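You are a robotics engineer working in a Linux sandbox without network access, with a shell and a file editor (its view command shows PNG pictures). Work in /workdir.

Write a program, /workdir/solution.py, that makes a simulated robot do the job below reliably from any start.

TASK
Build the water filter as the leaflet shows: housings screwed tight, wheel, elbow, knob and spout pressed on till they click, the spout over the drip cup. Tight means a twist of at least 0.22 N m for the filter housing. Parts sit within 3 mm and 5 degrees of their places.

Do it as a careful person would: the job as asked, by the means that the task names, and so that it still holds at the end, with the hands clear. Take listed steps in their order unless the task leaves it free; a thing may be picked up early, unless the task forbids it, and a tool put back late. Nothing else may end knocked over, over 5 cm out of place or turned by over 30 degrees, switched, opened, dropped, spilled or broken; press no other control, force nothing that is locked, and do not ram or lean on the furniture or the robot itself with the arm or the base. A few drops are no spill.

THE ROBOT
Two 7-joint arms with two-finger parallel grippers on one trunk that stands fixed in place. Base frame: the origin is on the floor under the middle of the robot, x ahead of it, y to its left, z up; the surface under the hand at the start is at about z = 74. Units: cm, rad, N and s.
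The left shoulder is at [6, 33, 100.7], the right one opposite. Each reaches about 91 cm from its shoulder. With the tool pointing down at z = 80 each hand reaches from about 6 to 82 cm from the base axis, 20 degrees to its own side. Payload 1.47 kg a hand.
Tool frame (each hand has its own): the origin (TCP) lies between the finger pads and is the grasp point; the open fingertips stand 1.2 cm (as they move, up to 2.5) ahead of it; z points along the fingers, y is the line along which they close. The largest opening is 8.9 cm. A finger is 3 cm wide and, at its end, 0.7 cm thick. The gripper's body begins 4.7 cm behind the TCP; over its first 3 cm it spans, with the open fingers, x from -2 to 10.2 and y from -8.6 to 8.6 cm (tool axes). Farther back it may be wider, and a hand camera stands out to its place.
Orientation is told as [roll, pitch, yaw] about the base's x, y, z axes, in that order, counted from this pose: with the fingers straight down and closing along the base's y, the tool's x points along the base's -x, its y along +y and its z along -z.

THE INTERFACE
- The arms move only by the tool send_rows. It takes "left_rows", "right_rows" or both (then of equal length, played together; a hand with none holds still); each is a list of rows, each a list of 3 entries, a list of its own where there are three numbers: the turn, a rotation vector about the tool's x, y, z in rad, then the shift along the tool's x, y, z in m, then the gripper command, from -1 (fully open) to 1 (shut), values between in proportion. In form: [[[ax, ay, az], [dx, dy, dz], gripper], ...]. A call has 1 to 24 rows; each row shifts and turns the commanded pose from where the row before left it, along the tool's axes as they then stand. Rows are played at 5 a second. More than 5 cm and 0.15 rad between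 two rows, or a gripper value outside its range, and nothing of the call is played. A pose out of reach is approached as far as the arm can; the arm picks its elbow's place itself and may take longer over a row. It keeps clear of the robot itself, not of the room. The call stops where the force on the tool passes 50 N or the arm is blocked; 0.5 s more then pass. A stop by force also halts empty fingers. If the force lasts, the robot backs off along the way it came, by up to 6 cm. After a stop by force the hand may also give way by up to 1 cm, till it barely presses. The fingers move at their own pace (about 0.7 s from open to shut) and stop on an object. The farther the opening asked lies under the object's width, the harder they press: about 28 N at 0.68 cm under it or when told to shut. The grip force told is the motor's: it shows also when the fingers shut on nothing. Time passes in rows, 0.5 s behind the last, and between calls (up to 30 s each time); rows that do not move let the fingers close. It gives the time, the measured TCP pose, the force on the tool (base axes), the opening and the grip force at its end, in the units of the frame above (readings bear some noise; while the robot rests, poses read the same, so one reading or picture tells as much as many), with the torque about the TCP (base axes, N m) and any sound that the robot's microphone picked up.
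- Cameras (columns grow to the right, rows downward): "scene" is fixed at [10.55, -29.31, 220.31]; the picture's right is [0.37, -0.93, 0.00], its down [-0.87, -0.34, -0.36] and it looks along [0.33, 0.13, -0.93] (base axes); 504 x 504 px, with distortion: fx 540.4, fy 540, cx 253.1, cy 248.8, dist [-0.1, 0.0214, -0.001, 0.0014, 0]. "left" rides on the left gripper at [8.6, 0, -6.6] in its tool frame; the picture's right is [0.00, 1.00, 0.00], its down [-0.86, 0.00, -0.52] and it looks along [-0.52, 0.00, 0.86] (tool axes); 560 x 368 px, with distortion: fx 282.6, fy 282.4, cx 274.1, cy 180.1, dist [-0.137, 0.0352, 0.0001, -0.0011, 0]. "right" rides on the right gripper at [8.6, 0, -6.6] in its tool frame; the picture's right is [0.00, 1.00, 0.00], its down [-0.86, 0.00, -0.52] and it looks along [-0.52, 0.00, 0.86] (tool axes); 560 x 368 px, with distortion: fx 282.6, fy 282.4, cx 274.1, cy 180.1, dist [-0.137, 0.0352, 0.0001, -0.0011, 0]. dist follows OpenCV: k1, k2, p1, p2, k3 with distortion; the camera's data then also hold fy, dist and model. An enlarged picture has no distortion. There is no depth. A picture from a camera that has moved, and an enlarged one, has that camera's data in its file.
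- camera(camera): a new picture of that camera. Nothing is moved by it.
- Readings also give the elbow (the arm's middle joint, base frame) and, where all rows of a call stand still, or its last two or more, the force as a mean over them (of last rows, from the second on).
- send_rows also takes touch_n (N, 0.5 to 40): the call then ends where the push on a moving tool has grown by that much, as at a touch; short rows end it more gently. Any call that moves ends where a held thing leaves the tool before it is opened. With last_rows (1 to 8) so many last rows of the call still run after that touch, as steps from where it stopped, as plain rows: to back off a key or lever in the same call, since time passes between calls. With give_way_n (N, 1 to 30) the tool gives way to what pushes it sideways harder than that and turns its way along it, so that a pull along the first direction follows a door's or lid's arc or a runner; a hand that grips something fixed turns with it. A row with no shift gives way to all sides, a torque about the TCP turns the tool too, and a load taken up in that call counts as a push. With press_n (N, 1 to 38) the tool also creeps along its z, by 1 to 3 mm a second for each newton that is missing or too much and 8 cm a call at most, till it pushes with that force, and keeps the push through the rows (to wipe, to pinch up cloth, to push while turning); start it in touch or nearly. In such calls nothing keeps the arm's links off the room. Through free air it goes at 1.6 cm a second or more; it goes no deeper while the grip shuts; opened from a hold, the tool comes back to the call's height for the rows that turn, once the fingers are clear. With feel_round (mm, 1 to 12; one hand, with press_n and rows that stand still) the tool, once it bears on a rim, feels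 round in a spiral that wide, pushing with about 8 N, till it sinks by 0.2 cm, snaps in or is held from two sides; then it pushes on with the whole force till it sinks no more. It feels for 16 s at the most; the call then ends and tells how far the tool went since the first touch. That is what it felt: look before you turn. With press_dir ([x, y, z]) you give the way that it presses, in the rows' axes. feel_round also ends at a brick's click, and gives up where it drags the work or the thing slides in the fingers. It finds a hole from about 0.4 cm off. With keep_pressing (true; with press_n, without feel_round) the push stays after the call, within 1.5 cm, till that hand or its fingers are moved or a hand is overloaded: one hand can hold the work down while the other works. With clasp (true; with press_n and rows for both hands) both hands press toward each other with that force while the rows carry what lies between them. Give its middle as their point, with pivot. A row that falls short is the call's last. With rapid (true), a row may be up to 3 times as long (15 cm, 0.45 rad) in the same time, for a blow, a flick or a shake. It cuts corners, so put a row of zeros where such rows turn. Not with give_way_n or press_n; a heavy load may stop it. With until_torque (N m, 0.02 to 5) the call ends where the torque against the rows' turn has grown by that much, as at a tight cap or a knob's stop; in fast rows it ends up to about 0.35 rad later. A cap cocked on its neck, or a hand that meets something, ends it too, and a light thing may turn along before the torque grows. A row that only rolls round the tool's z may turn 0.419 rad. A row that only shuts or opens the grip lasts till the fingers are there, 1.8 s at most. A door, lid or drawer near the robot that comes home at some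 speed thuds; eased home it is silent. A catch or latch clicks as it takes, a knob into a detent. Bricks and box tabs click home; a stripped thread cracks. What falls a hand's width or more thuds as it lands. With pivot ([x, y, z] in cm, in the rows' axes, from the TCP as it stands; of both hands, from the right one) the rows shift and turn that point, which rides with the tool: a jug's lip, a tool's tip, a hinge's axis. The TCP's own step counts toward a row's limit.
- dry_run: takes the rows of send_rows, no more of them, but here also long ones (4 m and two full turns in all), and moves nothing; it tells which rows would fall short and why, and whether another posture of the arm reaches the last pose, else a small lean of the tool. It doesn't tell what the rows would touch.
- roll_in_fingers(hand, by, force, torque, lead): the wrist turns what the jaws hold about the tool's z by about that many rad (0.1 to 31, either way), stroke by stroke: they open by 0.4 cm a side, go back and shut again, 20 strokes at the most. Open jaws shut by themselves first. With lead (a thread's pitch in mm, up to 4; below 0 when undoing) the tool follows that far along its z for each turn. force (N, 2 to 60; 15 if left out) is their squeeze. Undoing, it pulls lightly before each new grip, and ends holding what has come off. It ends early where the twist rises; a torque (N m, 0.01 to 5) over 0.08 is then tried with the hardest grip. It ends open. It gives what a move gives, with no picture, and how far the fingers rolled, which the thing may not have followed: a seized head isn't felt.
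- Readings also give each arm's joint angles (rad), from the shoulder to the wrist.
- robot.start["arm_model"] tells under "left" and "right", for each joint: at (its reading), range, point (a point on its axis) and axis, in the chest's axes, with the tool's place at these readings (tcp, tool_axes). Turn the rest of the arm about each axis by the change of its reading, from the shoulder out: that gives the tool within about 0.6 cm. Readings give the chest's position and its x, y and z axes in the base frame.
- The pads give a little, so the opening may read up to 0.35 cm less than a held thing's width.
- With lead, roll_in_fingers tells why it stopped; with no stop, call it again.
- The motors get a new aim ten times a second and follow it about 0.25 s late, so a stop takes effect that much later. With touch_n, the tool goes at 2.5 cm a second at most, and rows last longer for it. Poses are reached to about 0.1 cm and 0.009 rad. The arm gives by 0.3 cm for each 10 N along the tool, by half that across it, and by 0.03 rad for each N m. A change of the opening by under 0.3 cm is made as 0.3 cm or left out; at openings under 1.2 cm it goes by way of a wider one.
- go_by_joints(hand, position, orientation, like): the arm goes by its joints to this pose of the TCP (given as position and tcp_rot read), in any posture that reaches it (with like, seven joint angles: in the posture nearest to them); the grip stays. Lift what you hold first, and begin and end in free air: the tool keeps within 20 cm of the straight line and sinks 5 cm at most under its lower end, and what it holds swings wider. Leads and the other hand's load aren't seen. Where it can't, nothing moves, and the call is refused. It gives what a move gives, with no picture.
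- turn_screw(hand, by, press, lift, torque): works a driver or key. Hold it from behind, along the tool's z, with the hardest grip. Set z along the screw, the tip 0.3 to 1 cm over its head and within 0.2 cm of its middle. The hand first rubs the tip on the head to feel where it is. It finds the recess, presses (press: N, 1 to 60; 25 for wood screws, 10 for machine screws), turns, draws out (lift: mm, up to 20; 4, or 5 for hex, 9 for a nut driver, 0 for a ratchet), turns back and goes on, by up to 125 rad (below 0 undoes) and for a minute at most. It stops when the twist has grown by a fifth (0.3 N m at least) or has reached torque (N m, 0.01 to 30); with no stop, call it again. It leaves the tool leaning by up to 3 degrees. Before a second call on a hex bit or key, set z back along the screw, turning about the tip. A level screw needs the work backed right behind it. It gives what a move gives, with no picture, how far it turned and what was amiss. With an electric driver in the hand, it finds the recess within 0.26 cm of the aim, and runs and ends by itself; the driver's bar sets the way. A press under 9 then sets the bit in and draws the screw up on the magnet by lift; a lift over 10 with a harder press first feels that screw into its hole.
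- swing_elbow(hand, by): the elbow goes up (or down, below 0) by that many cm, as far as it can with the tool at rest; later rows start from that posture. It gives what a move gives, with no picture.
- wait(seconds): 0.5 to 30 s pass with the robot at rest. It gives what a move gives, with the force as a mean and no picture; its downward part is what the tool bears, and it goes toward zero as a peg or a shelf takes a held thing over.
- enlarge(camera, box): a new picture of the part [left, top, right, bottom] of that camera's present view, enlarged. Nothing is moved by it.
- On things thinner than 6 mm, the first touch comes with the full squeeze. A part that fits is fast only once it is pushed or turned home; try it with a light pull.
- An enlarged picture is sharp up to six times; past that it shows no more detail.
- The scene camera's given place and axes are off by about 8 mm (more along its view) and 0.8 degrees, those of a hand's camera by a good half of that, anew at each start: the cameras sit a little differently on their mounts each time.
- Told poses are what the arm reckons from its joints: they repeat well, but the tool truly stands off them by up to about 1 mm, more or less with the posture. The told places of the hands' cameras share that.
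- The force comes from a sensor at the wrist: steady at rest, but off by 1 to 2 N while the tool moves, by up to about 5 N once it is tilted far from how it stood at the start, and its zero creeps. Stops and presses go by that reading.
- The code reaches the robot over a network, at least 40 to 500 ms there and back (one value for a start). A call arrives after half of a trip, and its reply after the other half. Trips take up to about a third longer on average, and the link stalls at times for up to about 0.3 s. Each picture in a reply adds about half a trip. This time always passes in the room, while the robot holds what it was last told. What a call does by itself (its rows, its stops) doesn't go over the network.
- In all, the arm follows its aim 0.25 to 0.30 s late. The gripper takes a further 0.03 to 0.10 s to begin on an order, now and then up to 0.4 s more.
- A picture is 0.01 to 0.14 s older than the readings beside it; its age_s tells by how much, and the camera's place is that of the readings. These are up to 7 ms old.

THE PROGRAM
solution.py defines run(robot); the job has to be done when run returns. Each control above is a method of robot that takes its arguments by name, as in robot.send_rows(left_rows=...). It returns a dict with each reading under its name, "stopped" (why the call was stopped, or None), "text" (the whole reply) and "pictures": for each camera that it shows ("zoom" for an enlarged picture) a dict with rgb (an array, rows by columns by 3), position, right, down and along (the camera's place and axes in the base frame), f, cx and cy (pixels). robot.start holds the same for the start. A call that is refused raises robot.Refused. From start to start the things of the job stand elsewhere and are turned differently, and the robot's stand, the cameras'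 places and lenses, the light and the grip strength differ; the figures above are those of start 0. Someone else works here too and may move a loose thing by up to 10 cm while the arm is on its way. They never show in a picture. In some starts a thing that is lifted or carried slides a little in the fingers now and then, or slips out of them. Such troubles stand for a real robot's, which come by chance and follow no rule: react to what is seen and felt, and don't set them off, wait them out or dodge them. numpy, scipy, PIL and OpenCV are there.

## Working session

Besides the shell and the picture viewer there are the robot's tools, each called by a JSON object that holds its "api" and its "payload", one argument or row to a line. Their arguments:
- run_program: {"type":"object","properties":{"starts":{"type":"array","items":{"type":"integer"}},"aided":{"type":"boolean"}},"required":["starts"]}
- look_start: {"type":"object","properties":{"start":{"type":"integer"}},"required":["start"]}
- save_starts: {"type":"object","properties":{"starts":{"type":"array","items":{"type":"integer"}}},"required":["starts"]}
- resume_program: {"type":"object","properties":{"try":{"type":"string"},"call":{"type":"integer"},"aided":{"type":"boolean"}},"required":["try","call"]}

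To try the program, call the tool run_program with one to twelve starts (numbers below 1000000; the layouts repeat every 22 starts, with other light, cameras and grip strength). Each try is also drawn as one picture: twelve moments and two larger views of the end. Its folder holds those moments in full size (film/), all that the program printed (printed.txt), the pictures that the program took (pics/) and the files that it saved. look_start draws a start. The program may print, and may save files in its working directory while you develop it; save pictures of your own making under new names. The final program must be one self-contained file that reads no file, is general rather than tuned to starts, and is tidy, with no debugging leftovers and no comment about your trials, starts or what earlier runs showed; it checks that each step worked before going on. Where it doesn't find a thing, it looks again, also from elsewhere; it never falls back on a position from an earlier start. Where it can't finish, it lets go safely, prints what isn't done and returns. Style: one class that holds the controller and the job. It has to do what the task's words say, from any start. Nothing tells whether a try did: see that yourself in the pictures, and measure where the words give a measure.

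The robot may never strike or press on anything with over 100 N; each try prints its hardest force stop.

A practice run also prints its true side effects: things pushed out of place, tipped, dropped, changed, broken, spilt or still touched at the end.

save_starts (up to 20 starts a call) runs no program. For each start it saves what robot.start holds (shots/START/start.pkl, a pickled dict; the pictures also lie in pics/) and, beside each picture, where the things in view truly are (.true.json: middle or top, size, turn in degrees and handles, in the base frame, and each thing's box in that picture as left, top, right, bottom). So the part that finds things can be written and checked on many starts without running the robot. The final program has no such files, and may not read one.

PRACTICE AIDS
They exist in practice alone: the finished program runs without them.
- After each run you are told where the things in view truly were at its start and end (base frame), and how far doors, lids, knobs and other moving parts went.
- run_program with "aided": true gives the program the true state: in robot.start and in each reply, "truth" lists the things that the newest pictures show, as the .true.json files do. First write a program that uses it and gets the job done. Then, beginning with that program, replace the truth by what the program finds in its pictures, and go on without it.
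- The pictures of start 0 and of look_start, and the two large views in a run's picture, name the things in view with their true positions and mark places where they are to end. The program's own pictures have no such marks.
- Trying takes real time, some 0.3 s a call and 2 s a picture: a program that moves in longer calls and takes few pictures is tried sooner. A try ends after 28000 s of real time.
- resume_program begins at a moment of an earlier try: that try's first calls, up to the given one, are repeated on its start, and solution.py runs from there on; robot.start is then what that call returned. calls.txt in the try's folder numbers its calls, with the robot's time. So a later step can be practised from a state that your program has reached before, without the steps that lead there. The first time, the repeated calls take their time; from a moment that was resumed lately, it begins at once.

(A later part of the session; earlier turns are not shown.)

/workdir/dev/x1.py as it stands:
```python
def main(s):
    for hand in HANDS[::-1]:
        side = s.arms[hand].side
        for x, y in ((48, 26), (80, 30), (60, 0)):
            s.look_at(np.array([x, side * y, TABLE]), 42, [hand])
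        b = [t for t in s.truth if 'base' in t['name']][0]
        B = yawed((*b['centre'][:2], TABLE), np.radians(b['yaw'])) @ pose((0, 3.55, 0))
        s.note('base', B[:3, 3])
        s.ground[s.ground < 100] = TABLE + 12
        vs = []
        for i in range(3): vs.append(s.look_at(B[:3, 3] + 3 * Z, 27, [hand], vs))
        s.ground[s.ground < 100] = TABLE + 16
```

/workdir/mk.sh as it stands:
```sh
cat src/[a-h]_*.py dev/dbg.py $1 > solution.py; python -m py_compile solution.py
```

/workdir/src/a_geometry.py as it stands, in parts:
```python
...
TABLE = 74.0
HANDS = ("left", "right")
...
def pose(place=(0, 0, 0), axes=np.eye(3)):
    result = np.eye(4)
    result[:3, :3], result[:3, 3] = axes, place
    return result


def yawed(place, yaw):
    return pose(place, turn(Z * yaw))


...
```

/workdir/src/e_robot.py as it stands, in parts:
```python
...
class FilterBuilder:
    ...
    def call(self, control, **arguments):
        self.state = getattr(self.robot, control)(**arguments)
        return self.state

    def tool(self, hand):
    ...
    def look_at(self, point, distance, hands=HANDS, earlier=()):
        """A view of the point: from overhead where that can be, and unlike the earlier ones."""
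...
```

{"api": "run_program", "payload": {
  "starts": [16],
  "aided": true
}}

```text
start 16: the program crashed; ended at 12 s after 6 calls; force stops 0; side effects: none; picture: runs/009_start16/film.png
truly, at the start (base frame, cm): water filter base middle [61.4, -3.5, 76.4], turned -90.0 degrees; sealing ring middle [55.9, 35.8, 75.4], turned 96.0 degrees; sediment cartridge middle [46.7, 25.7, 77.5], turned -172.0 degrees; cartridge cap middle [45.6, -21.6, 75.1], turned 37.0 degrees; sealing ring middle [56.7, 28.4, 75.4], turned 96.0 degrees; carbon cartridge middle [44.3, 7.4, 77.5], turned -143.0 degrees; cartridge cap middle [62.5, -37.4, 75.1], turned 173.0 degrees; sealing ring middle [57.5, 20.9, 75.4], turned 96.0 degrees; mineral cartridge middle [66.7, 24.2, 77.5], turned -71.0 degrees; cartridge cap middle [81.2, -36.7, 75.1], turned -125.0 degrees; top bar middle [73.4, -10.5, 75.4], turned -93.0 degrees; spout collar middle [88.0, -28.2, 75.0], turned -15.0 degrees; drip cup middle [54.9, -38.0, 75.1], turned -3.0 degrees; drip grid middle [45.6, -47.0, 75.3], turned 8.0 degrees; filter housing middle [68.3, 33.6, 76.7], turned -3.0 degrees; filter housing middle [82.4, 29.9, 76.7], turned 101.0 degrees
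truly, at the end (base frame, cm): water filter base middle [61.4, -3.5, 76.4], turned -90.0 degrees; sealing ring middle [55.9, 35.8, 75.4], turned 96.0 degrees; sediment cartridge middle [46.7, 25.7, 77.5], turned -172.0 degrees; cartridge cap middle [45.6, -21.6, 75.1], turned 37.0 degrees; sealing ring middle [56.7, 28.4, 75.4], turned 96.0 degrees; carbon cartridge middle [44.3, 7.4, 77.5], turned -143.0 degrees; cartridge cap middle [62.5, -37.4, 75.1], turned 173.0 degrees; sealing ring middle [57.5, 20.9, 75.4], turned 96.0 degrees; mineral cartridge middle [66.7, 24.2, 77.5], turned -71.0 degrees; cartridge cap middle [81.2, -36.7, 75.1], turned -125.0 degrees; top bar middle [73.4, -10.5, 75.4], turned -93.0 degrees; spout collar middle [88.0, -28.2, 75.0], turned -15.0 degrees; drip cup middle [54.9, -38.0, 75.1], turned -3.0 degrees; drip grid middle [45.6, -47.0, 75.3], turned 8.0 degrees; filter housing middle [68.3, 33.6, 76.7], turned -3.0 degrees; filter housing middle [82.4, 29.9, 76.7], turned 101.0 degrees
f(self.call("camera", camera=hand)["pictures"][hand], self.tool(hand))
                   ~~~~~~~~~^^^^^^^^^^^^^^^^^^^^^^^
  File "solution.py", line 754, in call
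    s.pics.append(dict(n=s.n, cam=h, pic=q, tool=s.tool(h) if h != 'scene' else None, gap=s.gap(h) if h != 'scene' else None, truth=r.get('truth'),
                                                 ~~~~~~^^^
  File "solution.py", line 624, in tool
    axes = Rotation.from_euler("xyz", self.state[f"{hand}_tcp_rot"]).as_matrix() @ FINGERS_DOWN
                                      ~~~~~~~~~~^^^^^^^^^^^^^^^^^^^
KeyError: 'right_tcp_rot'

Traceback (most recent call last):
  File "solution.py", line 769, in run
    finally: s.save()
             ~~~~~~^^
  File "solution.py", line 763, in save
    s.note('real %.0f s, cpu %.0f s, sim %.0f s' % (time.time() - s.t0, time.process_time(), s.state['t']))
                                                                                             ~~~~~~~^^^^^
KeyError: 't'
```

```bash
cd /workdir; python - <<'E'
s=open('/workdir/src/e_robot.py').read()
s=s.replace('''        self.state = getattr(self.robot, control)(**arguments)
        return self.state
''','''        reply = getattr(self.robot, control)(**arguments)
        self.state = {**self.state, **reply}
        return reply
''');open('/workdir/src/e_robot.py','w').write(s)
E
sh mk.sh dev/x1.py
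```

```text
(no output)
```

{"api": "run_program", "payload": {
  "starts": [16],
  "aided": true
}}

```text
start 16: the program ran to its end; ended at 51 s after 29 calls; force stops 0; side effects: none; picture: runs/010_start16/film.png
truly, at the start (base frame, cm): water filter base middle [61.4, -3.5, 76.4], turned -90.0 degrees; sealing ring middle [55.9, 35.8, 75.4], turned 96.0 degrees; sediment cartridge middle [46.7, 25.7, 77.5], turned -172.0 degrees; cartridge cap middle [45.6, -21.6, 75.1], turned 37.0 degrees; sealing ring middle [56.7, 28.4, 75.4], turned 96.0 degrees; carbon cartridge middle [44.3, 7.4, 77.5], turned -143.0 degrees; cartridge cap middle [62.5, -37.4, 75.1], turned 173.0 degrees; sealing ring middle [57.5, 20.9, 75.4], turned 96.0 degrees; mineral cartridge middle [66.7, 24.2, 77.5], turned -71.0 degrees; cartridge cap middle [81.2, -36.7, 75.1], turned -125.0 degrees; top bar middle [73.4, -10.5, 75.4], turned -93.0 degrees; spout collar middle [88.0, -28.2, 75.0], turned -15.0 degrees; drip cup middle [54.9, -38.0, 75.1], turned -3.0 degrees; drip grid middle [45.6, -47.0, 75.3], turned 8.0 degrees; filter housing middle [68.3, 33.6, 76.7], turned -3.0 degrees; filter housing middle [82.4, 29.9, 76.7], turned 101.0 degrees
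truly, at the end (base frame, cm): water filter base middle [61.4, -3.5, 76.4], turned -90.0 degrees; sealing ring middle [55.9, 35.8, 75.4], turned 96.0 degrees; sediment cartridge middle [46.7, 25.7, 77.5], turned -172.0 degrees; cartridge cap middle [45.6, -21.6, 75.1], turned 37.0 degrees; sealing ring middle [56.7, 28.4, 75.4], turned 96.0 degrees; carbon cartridge middle [44.3, 7.4, 77.5], turned -143.0 degrees; cartridge cap middle [62.5, -37.4, 75.1], turned 173.0 degrees; sealing ring middle [57.5, 20.9, 75.4], turned 96.0 degrees; mineral cartridge middle [66.7, 24.2, 77.5], turned -71.0 degrees; cartridge cap middle [81.2, -36.7, 75.1], turned -125.0 degrees; top bar middle [73.4, -10.5, 75.4], turned -93.0 degrees; spout collar middle [88.0, -28.2, 75.0], turned -15.0 degrees; drip cup middle [54.9, -38.0, 75.1], turned -3.0 degrees; drip grid middle [45.6, -47.0, 75.3], turned 8.0 degrees; filter housing middle [68.3, 33.6, 76.7], turned -3.0 degrees; filter housing middle [36.6, 15.8, 76.7], turned -172.0 degrees
```

```bash
cd /workdir; cut -c1-170 runs/010_start16/out.txt
```

```text
    route left [221, 221, 226]
1 go_b l  p [ 40.65  22.09 129.34] F [ 0.2 -0.1 -0.4] M [ 0.02  0.04 -0.01] g 8.87 0.1  
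2 go_b l  p [ 36.21  29.93 104.91] F [-0.1  0.1  0. ] M [-0.01  0.    0.  ] g 8.87 0.1  
    route right [6279, 6392, 6416]
3 go_b r  p [ 40.26 -22.72 125.48] F [-0.1 -0.5 -0.1] M [ 0.06 -0.01  0.01] g 8.87 0.0  
4 go_b r  p [ 43.27 -29.58 128.38] F [ 0.1 -0.2 -0.3] M [0.03 0.02 0.01] g 8.87 0.1  
5 go_b r  p [ 44.49 -29.47 106.29] F [-0.4  0.1 -0.4] M [ 0.   -0.06 -0.02] g 8.87 0.1  
6 pic 0 right
    route right [60, 69, 74]
7 go_b r  p [ 68.64 -25.67 104.31] F [ 0.1 -0.1 -0.5] M [ 0.   -0.01  0.01] g 8.87 0.0  
8 pic 1 right
    route right [35, 51, 54]
9 go_b r  p [ 56.56  -3.61 106.35] F [-0.2 -0.3  0. ] M [ 0.03 -0.02 -0.01] g 8.87 0.1  
10 pic 2 right
    base [64.95 -3.5  74.  ]
    route right [28, 40, 47]
11 go_b r  p [61.48 -6.99 94.39] F [ 0.  -0.3 -0.4] M [ 0.05 -0.02  0.  ] g 8.87 0.2  
12 pic 3 right
    route right [36, 51, 53]
13 go_b r  p [57.51 -3.41 93.51] F [-0.1 -0.1  0. ] M [ 0.   -0.02  0.02] g 8.87 0.0  
14 pic 4 right
    route right [66, 81, 84]
15 go_b r  p [ 64.97 -10.87  93.44] F [ 0.1 -0.3  0.2] M [0.04 0.03 0.01] g 8.87 0.0  
16 pic 5 right
    route right [129, 129, 129]
17 go_b r  p [ 36.23 -30.   104.94] F [ 0.3 -0.2  0.1] M [0.04 0.04 0.  ] g 8.87 0.0  
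    route left [35, 43, 50]
18 go_b l  p [ 44.49  29.54 106.4 ] F [-0.2  0.2 -0.3] M [-0.04 -0.03 -0.01] g 8.87 0.2  
19 pic 6 left
    route left [59, 68, 73]
20 go_b l  p [ 68.62  25.64 104.41] F [-0.1  0.3 -0.7] M [-0.05 -0.07 -0.02] g 8.87 0.1  
21 pic 7 left
    route left [36, 51, 54]
22 go_b l  p [ 56.42   3.44 106.4 ] F [-0.1  0.2 -0.2] M [-0.04  0.   -0.01] g 8.87 0.1  
23 pic 8 left
    base [64.95 -3.5  74.  ]
    route left [35, 47, 51]
24 go_b l  p [61.35 -0.   94.3 ] F [-0.1  0.2 -0.4] M [-0.03 -0.03  0.  ] g 8.87 0.1  
25 pic 9 left
    route left [38, 52, 56]
26 go_b l  p [57.56 -3.5  93.47] F [ 0.1 -0.2 -0.2] M [0.02 0.02 0.  ] g 8.87 0.0  
27 pic 10 left
    route left [65, 79, 83]
28 go_b l  p [64.96  3.9  93.48] F [-0.2  0.1 -0.2] M [-0.03 -0.02  0.01] g 8.87 0.2  
29 pic 11 left
    real 18 s, cpu 2 s, sim 51 s
```

```bash
cd /workdir; cat > dev/x1.py <<'E'
def main(s):
    for hand in HANDS[::-1]:
        side = s.arms[hand].side
        for x, y in ((46, 28), (82, 32)):
            v = s.look_at(np.array([x, side * y, TABLE]), 42, [hand])
        s.look_at(np.array([80, side * 30, TABLE]), 40, [hand], [v])
        s.look_at(np.array([56, side * 4, TABLE]), 42, [hand])
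        b = [t for t in s.truth if 'base' in t['name']][0]
        B = yawed((*b['centre'][:2], TABLE), np.radians(b['yaw'])) @ pose((0, 3.55, 0))
        s.ground[s.ground < 100] = TABLE + 12
        vs = []
        for i in range(3): vs.append(s.look_at(B[:3, 3] + 3 * Z, 27, [hand], vs))
        s.ground[s.ground < 100] = TABLE + 16
E
sh mk.sh dev/x1.py
```

```text
(no output)
```

{"api": "run_program", "payload": {
  "starts": [22,23,24,25,26,27,28,29,30,31],
  "aided": true
}}

```text
start 22: the program ran to its end; ended at 66 s after 32 calls; force stops 0; side effects: none; picture: runs/011_start22/film.png
truly, at the start (base frame, cm): water filter base middle [62.9, -14.2, 76.4], turned -86.0 degrees; sealing ring middle [47.8, 28.2, 75.4], turned 95.0 degrees; sediment cartridge middle [92.6, 25.4, 77.5], turned 107.0 degrees; cartridge cap middle [86.9, -40.4, 75.1], turned -107.0 degrees; sealing ring middle [48.5, 20.7, 75.4], turned 95.0 degrees; carbon cartridge middle [46.1, -0.8, 77.5], turned 16.0 degrees; cartridge cap middle [48.0, -47.4, 75.1], turned -41.0 degrees; sealing ring middle [49.1, 13.3, 75.4], turned 95.0 degrees; mineral cartridge middle [70.4, 26.5, 77.5], turned 25.0 degrees; cartridge cap middle [56.3, -50.3, 75.1], turned -76.0 degrees; top bar middle [75.4, -13.5, 75.4], turned -90.0 degrees; spout collar middle [47.6, -25.9, 75.0], turned -167.0 degrees; drip cup middle [40.2, -13.4, 75.1], turned 115.0 degrees; drip grid middle [86.0, -51.9, 75.3], turned 15.0 degrees; filter housing middle [65.8, 19.6, 76.7], turned 3.0 degrees; filter housing middle [70.3, 10.4, 76.7], turned 9.0 degrees
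truly, at the end (base frame, cm): water filter base middle [62.9, -14.2, 76.4], turned -86.0 degrees; sealing ring middle [47.8, 28.2, 75.4], turned 95.0 degrees; sediment cartridge middle [92.6, 25.4, 77.5], turned 107.0 degrees; cartridge cap middle [86.9, -40.4, 75.1], turned -107.0 degrees; sealing ring middle [48.5, 20.7, 75.4], turned 95.0 degrees; carbon cartridge middle [46.1, -0.8, 77.5], turned 16.0 degrees; cartridge cap middle [48.0, -47.4, 75.1], turned -41.0 degrees; sealing ring middle [49.1, 13.3, 75.4], turned 95.0 degrees; cartridge cap middle [56.3, -50.3, 75.1], turned -76.0 degrees; top bar middle [75.4, -13.5, 75.4], turned -90.0 degrees; spout collar middle [47.6, -25.9, 75.0], turned -167.0 degrees; drip cup middle [40.2, -13.4, 75.1], turned 115.0 degrees; drip grid middle [86.0, -51.9, 75.3], turned 15.0 degrees; filter housing middle [65.8, 19.6, 76.7], turned 3.0 degrees; filter housing middle [70.3, 10.4, 76.7], turned 9.0 degrees; filter housing middle [84.7, 17.6, 76.7], turned 72.0 degrees

start 23: the program ran to its end; ended at 66 s after 31 calls; force stops 0; side effects: none; picture: runs/011_start23/film.png
truly, at the start (base frame, cm): water filter base middle [61.4, -8.5, 76.4], turned -90.0 degrees; sealing ring middle [56.0, 32.5, 75.4], turned 88.0 degrees; sediment cartridge middle [43.9, 10.4, 77.5], turned 54.0 degrees; cartridge cap middle [46.4, -50.7, 75.1], turned 31.0 degrees; sealing ring middle [55.8, 25.0, 75.4], turned 88.0 degrees; carbon cartridge middle [42.2, -4.8, 77.5], turned 167.0 degrees; cartridge cap middle [38.0, -17.4, 75.1], turned -134.0 degrees; sealing ring middle [55.6, 17.5, 75.4], turned 88.0 degrees; mineral cartridge middle [74.8, 11.0, 77.5], turned -68.0 degrees; cartridge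 cap middle [46.8, -27.4, 75.1], turned 96.0 degrees; top bar middle [76.3, -4.5, 75.4], turned -89.0 degrees; spout collar middle [74.2, -20.6, 75.0], turned 111.0 degrees; drip cup middle [46.7, -15.2, 75.1], turned -94.0 degrees; drip grid middle [55.9, -42.0, 75.3], turned 74.0 degrees; filter housing middle [46.3, 34.6, 76.7], turned 89.0 degrees; filter housing middle [84.4, 23.4, 76.7], turned 92.0 degrees
truly, at the end (base frame, cm): water filter base middle [61.4, -8.5, 76.4], turned -90.0 degrees; sealing ring middle [56.0, 32.5, 75.4], turned 88.0 degrees; sediment cartridge middle [43.9, 10.4, 77.5], turned 54.0 degrees; cartridge cap middle [46.4, -50.7, 75.1], turned 31.0 degrees; sealing ring middle [55.8, 25.0, 75.4], turned 88.0 degrees; carbon cartridge middle [42.2, -4.8, 77.5], turned 167.0 degrees; cartridge cap middle [38.0, -17.4, 75.1], turned -134.0 degrees; sealing ring middle [55.6, 17.5, 75.4], turned 88.0 degrees; mineral cartridge middle [74.8, 11.0, 77.5], turned -68.0 degrees; cartridge cap middle [46.8, -27.4, 75.1], turned 96.0 degrees; top bar middle [76.3, -4.5, 75.4], turned -89.0 degrees; spout collar middle [74.2, -20.6, 75.0], turned 111.0 degrees; drip cup middle [46.7, -15.2, 75.1], turned -94.0 degrees; drip grid middle [55.9, -42.0, 75.3], turned 74.0 degrees; filter housing middle [46.3, 34.6, 76.7], turned 89.0 degrees; filter housing middle [84.4, 23.4, 76.7], turned 92.0 degrees

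start 24: the program ran to its end; ended at 51 s after 31 calls; force stops 0; side effects: none; picture: runs/011_start24/film.png
truly, at the start (base frame, cm): water filter base middle [62.2, -2.8, 76.4], turned -94.0 degrees; sealing ring middle [54.4, 35.5, 75.4], turned 90.0 degrees; sediment cartridge middle [34.9, 24.6, 77.5], turned -12.0 degrees; cartridge cap middle [62.9, -27.4, 75.1], turned -177.0 degrees; sealing ring middle [54.4, 28.0, 75.4], turned 90.0 degrees; carbon cartridge middle [48.5, 10.9, 77.5], turned 78.0 degrees; cartridge cap middle [62.8, -33.3, 75.1], turned 180.0 degrees; sealing ring middle [54.4, 20.5, 75.4], turned 90.0 degrees; mineral cartridge middle [43.9, 36.6, 77.5], turned -96.0 degrees; cartridge cap middle [62.5, -44.4, 75.1], turned -147.0 degrees; top bar middle [75.7, -7.0, 75.4], turned -86.0 degrees; spout collar middle [48.0, -5.6, 75.0], turned 178.0 degrees; drip cup middle [56.0, -35.4, 75.1], turned 94.0 degrees; drip grid middle [41.2, -41.4, 75.3], turned 150.0 degrees; filter housing middle [85.2, 24.1, 76.7], turned 6.0 degrees; filter housing middle [86.6, 37.0, 76.7], turned 155.0 degrees
truly, at the end (base frame, cm): water filter base middle [62.2, -2.8, 76.4], turned -94.0 degrees; sealing ring middle [54.4, 35.5, 75.4], turned 90.0 degrees; sediment cartridge middle [34.9, 24.6, 77.5], turned -12.0 degrees; cartridge cap middle [62.9, -27.4, 75.1], turned -177.0 degrees; sealing ring middle [54.4, 28.0, 75.4], turned 90.0 degrees; carbon cartridge middle [48.5, 10.9, 77.5], turned 78.0 degrees; cartridge cap middle [62.8, -33.3, 75.1], turned 180.0 degrees; sealing ring middle [54.4, 20.5, 75.4], turned 90.0 degrees; mineral cartridge middle [43.9, 36.6, 77.5], turned -96.0 degrees; cartridge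 cap middle [62.5, -44.4, 75.1], turned -147.0 degrees; top bar middle [75.7, -7.0, 75.4], turned -86.0 degrees; spout collar middle [48.0, -5.6, 75.0], turned 178.0 degrees; drip cup middle [56.0, -35.4, 75.1], turned 94.0 degrees; drip grid middle [41.2, -41.4, 75.3], turned 150.0 degrees; filter housing middle [85.2, 24.1, 76.7], turned 6.0 degrees; filter housing middle [86.6, 37.0, 76.7], turned 155.0 degrees

start 25: the program ran to its end; ended at 57 s after 33 calls; force stops 0; side effects: none; picture: runs/011_start25/film.png
truly, at the start (base frame, cm): water filter base middle [61.4, -3.5, 76.4], turned -90.0 degrees; sealing ring middle [54.4, 35.5, 75.4], turned 90.0 degrees; sediment cartridge middle [83.6, 21.8, 77.5], turned -102.0 degrees; cartridge cap middle [47.4, -4.4, 75.1], turned 124.0 degrees; sealing ring middle [54.4, 28.0, 75.4], turned 90.0 degrees; carbon cartridge middle [37.7, 8.1, 77.5], turned 68.0 degrees; cartridge cap middle [53.1, -26.7, 75.1], turned -171.0 degrees; sealing ring middle [54.4, 20.5, 75.4], turned 90.0 degrees; mineral cartridge middle [61.6, 28.0, 77.5], turned 55.0 degrees; cartridge cap middle [37.9, -29.4, 75.1], turned 109.0 degrees; top bar middle [74.6, -8.7, 75.4], turned -98.0 degrees; spout collar middle [47.6, -16.8, 75.0], turned -6.0 degrees; drip cup middle [38.7, -10.9, 75.1], turned 10.0 degrees; drip grid middle [45.7, -42.9, 75.3], turned -75.0 degrees; filter housing middle [72.0, 28.3, 76.7], turned -57.0 degrees; filter housing middle [43.2, 31.3, 76.7], turned -134.0 degrees
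truly, at the end (base frame, cm): water filter base middle [61.4, -3.5, 76.4], turned -90.0 degrees; sealing ring middle [54.4, 35.5, 75.4], turned 90.0 degrees; cartridge cap middle [47.4, -4.4, 75.1], turned 124.0 degrees; sealing ring middle [54.4, 28.0, 75.4], turned 90.0 degrees; carbon cartridge middle [37.7, 8.1, 77.5], turned 68.0 degrees; cartridge cap middle [53.1, -26.7, 75.1], turned -171.0 degrees; sealing ring middle [54.4, 20.5, 75.4], turned 90.0 degrees; mineral cartridge middle [61.6, 28.0, 77.5], turned 55.0 degrees; cartridge cap middle [37.9, -29.4, 75.1], turned 109.0 degrees; top bar middle [74.6, -8.7, 75.4], turned -98.0 degrees; spout collar middle [47.6, -16.8, 75.0], turned -6.0 degrees; drip cup middle [38.7, -10.9, 75.1], turned 10.0 degrees; drip grid middle [45.7, -42.9, 75.3], turned -75.0 degrees; filter housing middle [72.0, 28.3, 76.7], turned -57.0 degrees; filter housing middle [43.2, 31.3, 76.7], turned -134.0 degrees; month wheel middle [76.5, -38.0, 75.1], turned -32.0 degrees

start 26: the program ran to its end; ended at 50 s after 33 calls; force stops 0; side effects: none; picture: runs/011_start26/film.png
truly, at the start (base frame, cm): water filter base middle [62.6, -3.3, 76.4], turned -90.0 degrees; sealing ring middle [56.6, 37.1, 75.4], turned 112.0 degrees; sediment cartridge middle [48.6, 21.8, 77.5], turned 25.0 degrees; cartridge cap middle [42.9, -22.6, 75.1], turned 18.0 degrees; sealing ring middle [59.4, 30.1, 75.4], turned 112.0 degrees; carbon cartridge middle [42.3, 12.5, 77.5], turned 78.0 degrees; cartridge cap middle [62.6, -32.6, 75.1], turned -172.0 degrees; sealing ring middle [62.1, 23.1, 75.4], turned 112.0 degrees; mineral cartridge middle [73.0, 24.5, 77.5], turned -175.0 degrees; cartridge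 cap middle [37.8, -42.3, 75.1], turned -89.0 degrees; top bar middle [74.7, -5.8, 75.4], turned -86.0 degrees; spout collar middle [55.7, -42.0, 75.0], turned -35.0 degrees; drip cup middle [55.2, -32.4, 75.1], turned -81.0 degrees; drip grid middle [46.8, -36.2, 75.3], turned -136.0 degrees; filter housing middle [82.9, 23.5, 76.7], turned -5.0 degrees; filter housing middle [78.8, 35.7, 76.7], turned 22.0 degrees
truly, at the end (base frame, cm): water filter base middle [62.6, -3.3, 76.4], turned -90.0 degrees; sealing ring middle [56.6, 37.1, 75.4], turned 112.0 degrees; sediment cartridge middle [48.6, 21.8, 77.5], turned 25.0 degrees; cartridge cap middle [42.9, -22.6, 75.1], turned 18.0 degrees; sealing ring middle [59.4, 30.1, 75.4], turned 112.0 degrees; carbon cartridge middle [42.3, 12.5, 77.5], turned 78.0 degrees; cartridge cap middle [62.6, -32.6, 75.1], turned -172.0 degrees; sealing ring middle [62.1, 23.1, 75.4], turned 112.0 degrees; cartridge cap middle [37.8, -42.3, 75.1], turned -89.0 degrees; top bar middle [74.7, -5.8, 75.4], turned -86.0 degrees; spout collar middle [55.7, -42.0, 75.0], turned -35.0 degrees; drip cup middle [55.2, -32.4, 75.1], turned -81.0 degrees; drip grid middle [46.8, -36.2, 75.3], turned -136.0 degrees; filter housing middle [78.8, 35.7, 76.7], turned 22.0 degrees; filter housing middle [42.9, -2.3, 76.7], turned 56.0 degrees; month wheel middle [78.0, -42.8, 75.1], turned 155.0 degrees

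start 27: the program ran to its end; ended at 58 s after 33 calls; force stops 0; side effects: none; picture: runs/011_start27/film.png
truly, at the start (base frame, cm): water filter base middle [48.1, 0.7, 76.4], turned 176.0 degrees; sealing ring middle [55.5, 31.5, 75.4], turned 90.0 degrees; sediment cartridge middle [41.5, 26.2, 77.5], turned -103.0 degrees; cartridge cap middle [47.4, -17.8, 75.1], turned -156.0 degrees; sealing ring middle [55.5, 24.0, 75.4], turned 90.0 degrees; carbon cartridge middle [46.8, 17.0, 77.5], turned 91.0 degrees; cartridge cap middle [52.0, -32.7, 75.1], turned -168.0 degrees; sealing ring middle [55.5, 16.5, 75.4], turned 90.0 degrees; mineral cartridge middle [62.9, 21.1, 77.5], turned 116.0 degrees; cartridge cap middle [64.0, -21.5, 75.1], turned 43.0 degrees; top bar middle [73.4, -5.8, 75.4], turned -92.0 degrees; spout collar middle [35.4, -34.8, 75.0], turned 66.0 degrees; drip cup middle [85.1, -33.4, 75.1], turned -178.0 degrees; drip grid middle [63.0, -37.2, 75.3], turned -55.0 degrees; filter housing middle [66.7, 33.7, 76.7], turned -96.0 degrees; filter housing middle [89.0, 29.1, 76.7], turned -88.0 degrees
truly, at the end (base frame, cm): water filter base middle [48.1, 0.7, 76.4], turned 176.0 degrees; sealing ring middle [55.5, 31.5, 75.4], turned 90.0 degrees; sediment cartridge middle [41.5, 26.2, 77.5], turned -103.0 degrees; cartridge cap middle [47.4, -17.8, 75.1], turned -156.0 degrees; sealing ring middle [55.5, 24.0, 75.4], turned 90.0 degrees; carbon cartridge middle [46.8, 17.0, 77.5], turned 91.0 degrees; cartridge cap middle [52.0, -32.7, 75.1], turned -168.0 degrees; sealing ring middle [55.5, 16.5, 75.4], turned 90.0 degrees; mineral cartridge middle [62.9, 21.1, 77.5], turned 116.0 degrees;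 cartridge cap middle [64.0, -21.5, 75.1], turned 43.0 degrees; top bar middle [73.4, -5.8, 75.4], turned -92.0 degrees; spout collar middle [35.4, -34.8, 75.0], turned 66.0 degrees; drip cup middle [85.1, -33.4, 75.1], turned -178.0 degrees; drip grid middle [63.0, -37.2, 75.3], turned -55.0 degrees; filter housing middle [66.7, 33.7, 76.7], turned -96.0 degrees; filter housing middle [89.0, 29.1, 76.7], turned -88.0 degrees

start 28: the program ran to its end; ended at 51 s after 30 calls; force stops 0; side effects: none; picture: runs/011_start28/film.png
truly, at the start (base frame, cm): water filter base middle [61.4, -3.5, 76.4], turned -90.0 degrees; sealing ring middle [55.3, 36.2, 75.4], turned 62.0 degrees; sediment cartridge middle [74.0, 20.5, 77.5], turned -141.0 degrees; cartridge cap middle [46.9, -18.7, 75.1], turned -56.0 degrees; sealing ring middle [51.8, 29.6, 75.4], turned 62.0 degrees; carbon cartridge middle [63.0, 31.4, 77.5], turned -159.0 degrees; cartridge cap middle [42.5, -27.4, 75.1], turned 124.0 degrees; sealing ring middle [48.2, 22.9, 75.4], turned 62.0 degrees; mineral cartridge middle [38.0, 35.5, 77.5], turned 40.0 degrees; cartridge cap middle [51.5, -26.9, 75.1], turned -110.0 degrees; top bar middle [73.9, 3.8, 75.4], turned -99.0 degrees; spout collar middle [74.9, -18.0, 75.0], turned 73.0 degrees; drip cup middle [64.1, -35.4, 75.1], turned 90.0 degrees; drip grid middle [79.8, -30.6, 75.3], turned -81.0 degrees; filter housing middle [89.5, 27.2, 76.7], turned -163.0 degrees; filter housing middle [75.3, 31.7, 76.7], turned 36.0 degrees
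truly, at the end (base frame, cm): water filter base middle [61.4, -3.5, 76.4], turned -90.0 degrees; sealing ring middle [55.3, 36.2, 75.4], turned 62.0 degrees; cartridge cap middle [46.9, -18.7, 75.1], turned -56.0 degrees; sealing ring middle [51.8, 29.6, 75.4], turned 62.0 degrees; carbon cartridge middle [63.0, 31.4, 77.5], turned -159.0 degrees; cartridge cap middle [42.5, -27.4, 75.1], turned 124.0 degrees; sealing ring middle [48.2, 22.9, 75.4], turned 62.0 degrees; mineral cartridge middle [38.0, 35.5, 77.5], turned 40.0 degrees; cartridge cap middle [51.5, -26.9, 75.1], turned -110.0 degrees; top bar middle [73.9, 3.8, 75.4], turned -99.0 degrees; spout collar middle [74.9, -18.0, 75.0], turned 73.0 degrees; drip cup middle [64.1, -35.4, 75.1], turned 90.0 degrees; drip grid middle [79.8, -30.6, 75.3], turned -81.0 degrees; filter housing middle [89.5, 27.2, 76.7], turned -163.0 degrees; filter housing middle [75.3, 31.7, 76.7], turned 36.0 degrees; filter housing middle [44.2, 4.6, 76.7], turned -171.0 degrees

start 29: the program ran to its end; ended at 51 s after 32 calls; force stops 0; side effects: none; picture: runs/011_start29/film.png
truly, at the start (base frame, cm): water filter base middle [62.1, -5.0, 76.4], turned -92.0 degrees; sealing ring middle [51.4, 39.5, 75.4], turned 89.0 degrees; sediment cartridge middle [91.3, 37.0, 77.5], turned 66.0 degrees; cartridge cap middle [60.0, -27.7, 75.1], turned 77.0 degrees; sealing ring middle [51.2, 32.0, 75.4], turned 89.0 degrees; carbon cartridge middle [76.3, 29.3, 77.5], turned 89.0 degrees; cartridge cap middle [48.0, -45.2, 75.1], turned 84.0 degrees; sealing ring middle [51.1, 24.5, 75.4], turned 89.0 degrees; mineral cartridge middle [69.2, 33.6, 77.5], turned -155.0 degrees; cartridge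 cap middle [63.1, -44.2, 75.1], turned -47.0 degrees; top bar middle [74.9, -4.8, 75.4], turned -89.0 degrees; spout collar middle [46.5, -13.6, 75.0], turned -136.0 degrees; drip cup middle [55.6, -35.8, 75.1], turned 84.0 degrees; drip grid middle [39.5, -36.4, 75.3], turned 8.0 degrees; filter housing middle [86.3, 26.1, 76.7], turned -141.0 degrees; filter housing middle [39.9, 8.2, 76.7], turned -134.0 degrees
truly, at the end (base frame, cm): water filter base middle [62.1, -5.0, 76.4], turned -92.0 degrees; sealing ring middle [51.4, 39.5, 75.4], turned 89.0 degrees; sediment cartridge middle [91.3, 37.0, 77.5], turned 66.0 degrees; cartridge cap middle [60.0, -27.7, 75.1], turned 77.0 degrees; sealing ring middle [51.2, 32.0, 75.4], turned 89.0 degrees; cartridge cap middle [48.0, -45.2, 75.1], turned 84.0 degrees; sealing ring middle [51.1, 24.5, 75.4], turned 89.0 degrees; mineral cartridge middle [69.2, 33.6, 77.5], turned -155.0 degrees; cartridge cap middle [63.1, -44.2, 75.1], turned -47.0 degrees; top bar middle [74.9, -4.8, 75.4], turned -89.0 degrees; spout collar middle [46.5, -13.6, 75.0], turned -136.0 degrees; drip cup middle [55.6, -35.8, 75.1], turned 84.0 degrees; drip grid middle [39.5, -36.4, 75.3], turned 8.0 degrees; filter housing middle [86.3, 26.1, 76.7], turned -141.0 degrees; filter housing middle [39.9, 8.2, 76.7], turned -134.0 degrees; filter housing middle [61.7, 22.7, 79.4], turned 89.0 degrees

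start 30: the program ran to its end; ended at 47 s after 31 calls; force stops 0; side effects: none; picture: runs/011_start30/film.png
truly, at the start (base frame, cm): water filter base middle [51.7, 0.5, 76.4], turned -1.0 degrees; sealing ring middle [51.0, 37.9, 75.4], turned 102.0 degrees; sediment cartridge middle [87.4, 35.4, 77.5], turned -33.0 degrees; cartridge cap middle [56.6, -38.4, 75.1], turned 8.0 degrees; sealing ring middle [52.7, 30.5, 75.4], turned 102.0 degrees; carbon cartridge middle [64.1, 20.7, 77.5], turned -116.0 degrees; cartridge cap middle [83.1, -33.7, 75.1], turned 87.0 degrees; sealing ring middle [54.3, 23.2, 75.4], turned 102.0 degrees; mineral cartridge middle [61.6, 14.6, 77.5], turned -112.0 degrees; cartridge cap middle [38.3, -41.9, 75.1], turned -94.0 degrees; top bar middle [73.4, -1.3, 75.4], turned -91.0 degrees; spout collar middle [58.6, -15.3, 75.0], turned 12.0 degrees; drip cup middle [91.2, -31.6, 75.1], turned 79.0 degrees; drip grid middle [46.6, -20.8, 75.3], turned -127.0 degrees; filter housing middle [39.4, 24.9, 76.7], turned 141.0 degrees; filter housing middle [63.1, 35.0, 76.7], turned -111.0 degrees
truly, at the end (base frame, cm): water filter base middle [51.7, 0.5, 76.4], turned -1.0 degrees; sediment cartridge middle [87.4, 35.4, 77.5], turned -33.0 degrees; cartridge cap middle [56.6, -38.4, 75.1], turned 8.0 degrees; sealing ring middle [52.7, 30.5, 75.4], turned 102.0 degrees; cartridge cap middle [83.1, -33.7, 75.1], turned 87.0 degrees; mineral cartridge middle [61.6, 14.6, 77.5], turned -112.0 degrees; cartridge cap middle [38.3, -41.9, 75.1], turned -94.0 degrees; top bar middle [73.4, -1.3, 75.4], turned -91.0 degrees; spout collar middle [58.6, -15.3, 75.0], turned 12.0 degrees; drip cup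 middle [91.2, -31.6, 75.1], turned 79.0 degrees; drip grid middle [46.6, -20.8, 75.3], turned -127.0 degrees; filter housing middle [39.4, 24.9, 76.7], turned 141.0 degrees; filter housing middle [76.2, 26.0, 76.7], turned -88.0 degrees; month wheel middle [77.1, -30.6, 75.1], turned -5.0 degrees; inlet elbow middle [76.4, -21.5, 74.8], turned 117.0 degrees; filter spout middle [70.3, -37.7, 81.5], turned 179.0 degrees

start 31: the program ran to its end; ended at 58 s after 34 calls; force stops 0; side effects: none; picture: runs/011_start31/film.png
truly, at the start (base frame, cm): water filter base middle [60.7, -3.5, 76.4], turned -92.0 degrees; sealing ring middle [56.0, 36.4, 75.4], turned 103.0 degrees; sediment cartridge middle [49.0, 31.8, 77.5], turned 105.0 degrees; cartridge cap middle [80.7, -32.6, 75.1], turned -126.0 degrees; sealing ring middle [57.7, 29.1, 75.4], turned 103.0 degrees; carbon cartridge middle [41.9, 6.4, 77.5], turned 17.0 degrees; cartridge cap middle [55.5, -26.7, 75.1], turned 142.0 degrees; sealing ring middle [59.3, 21.8, 75.4], turned 103.0 degrees; mineral cartridge middle [46.5, 16.0, 77.5], turned -50.0 degrees; cartridge cap middle [60.7, -35.4, 75.1], turned 100.0 degrees; top bar middle [75.8, -5.2, 75.4], turned -92.0 degrees; spout collar middle [44.3, -3.5, 75.0], turned -20.0 degrees; drip cup middle [33.6, -22.0, 75.1], turned -12.0 degrees; drip grid middle [42.8, -35.8, 75.3], turned 92.0 degrees; filter housing middle [69.8, 24.6, 76.7], turned -133.0 degrees; filter housing middle [74.6, 36.7, 76.7], turned 159.0 degrees
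truly, at the end (base frame, cm): water filter base middle [60.7, -3.5, 76.4], turned -92.0 degrees; sealing ring middle [56.0, 36.4, 75.4], turned 103.0 degrees; sediment cartridge middle [49.0, 31.8, 77.5], turned 105.0 degrees; cartridge cap middle [80.7, -32.6, 75.1], turned -126.0 degrees; sealing ring middle [57.7, 29.1, 75.4], turned 103.0 degrees; carbon cartridge middle [41.9, 6.4, 77.5], turned 17.0 degrees; cartridge cap middle [55.5, -26.7, 75.1], turned 142.0 degrees; sealing ring middle [59.3, 21.8, 75.4], turned 103.0 degrees; mineral cartridge middle [46.5, 16.0, 77.5], turned -50.0 degrees; cartridge cap middle [60.7, -35.4, 75.1], turned 100.0 degrees; top bar middle [75.8, -5.2, 75.4], turned -92.0 degrees; spout collar middle [44.3, -3.5, 75.0], turned -20.0 degrees; drip cup middle [33.6, -22.0, 75.1], turned -12.0 degrees; drip grid middle [42.8, -35.8, 75.3], turned 92.0 degrees; filter housing middle [69.8, 24.6, 76.7], turned -133.0 degrees; filter housing middle [74.6, 36.7, 76.7], turned 159.0 degrees
```

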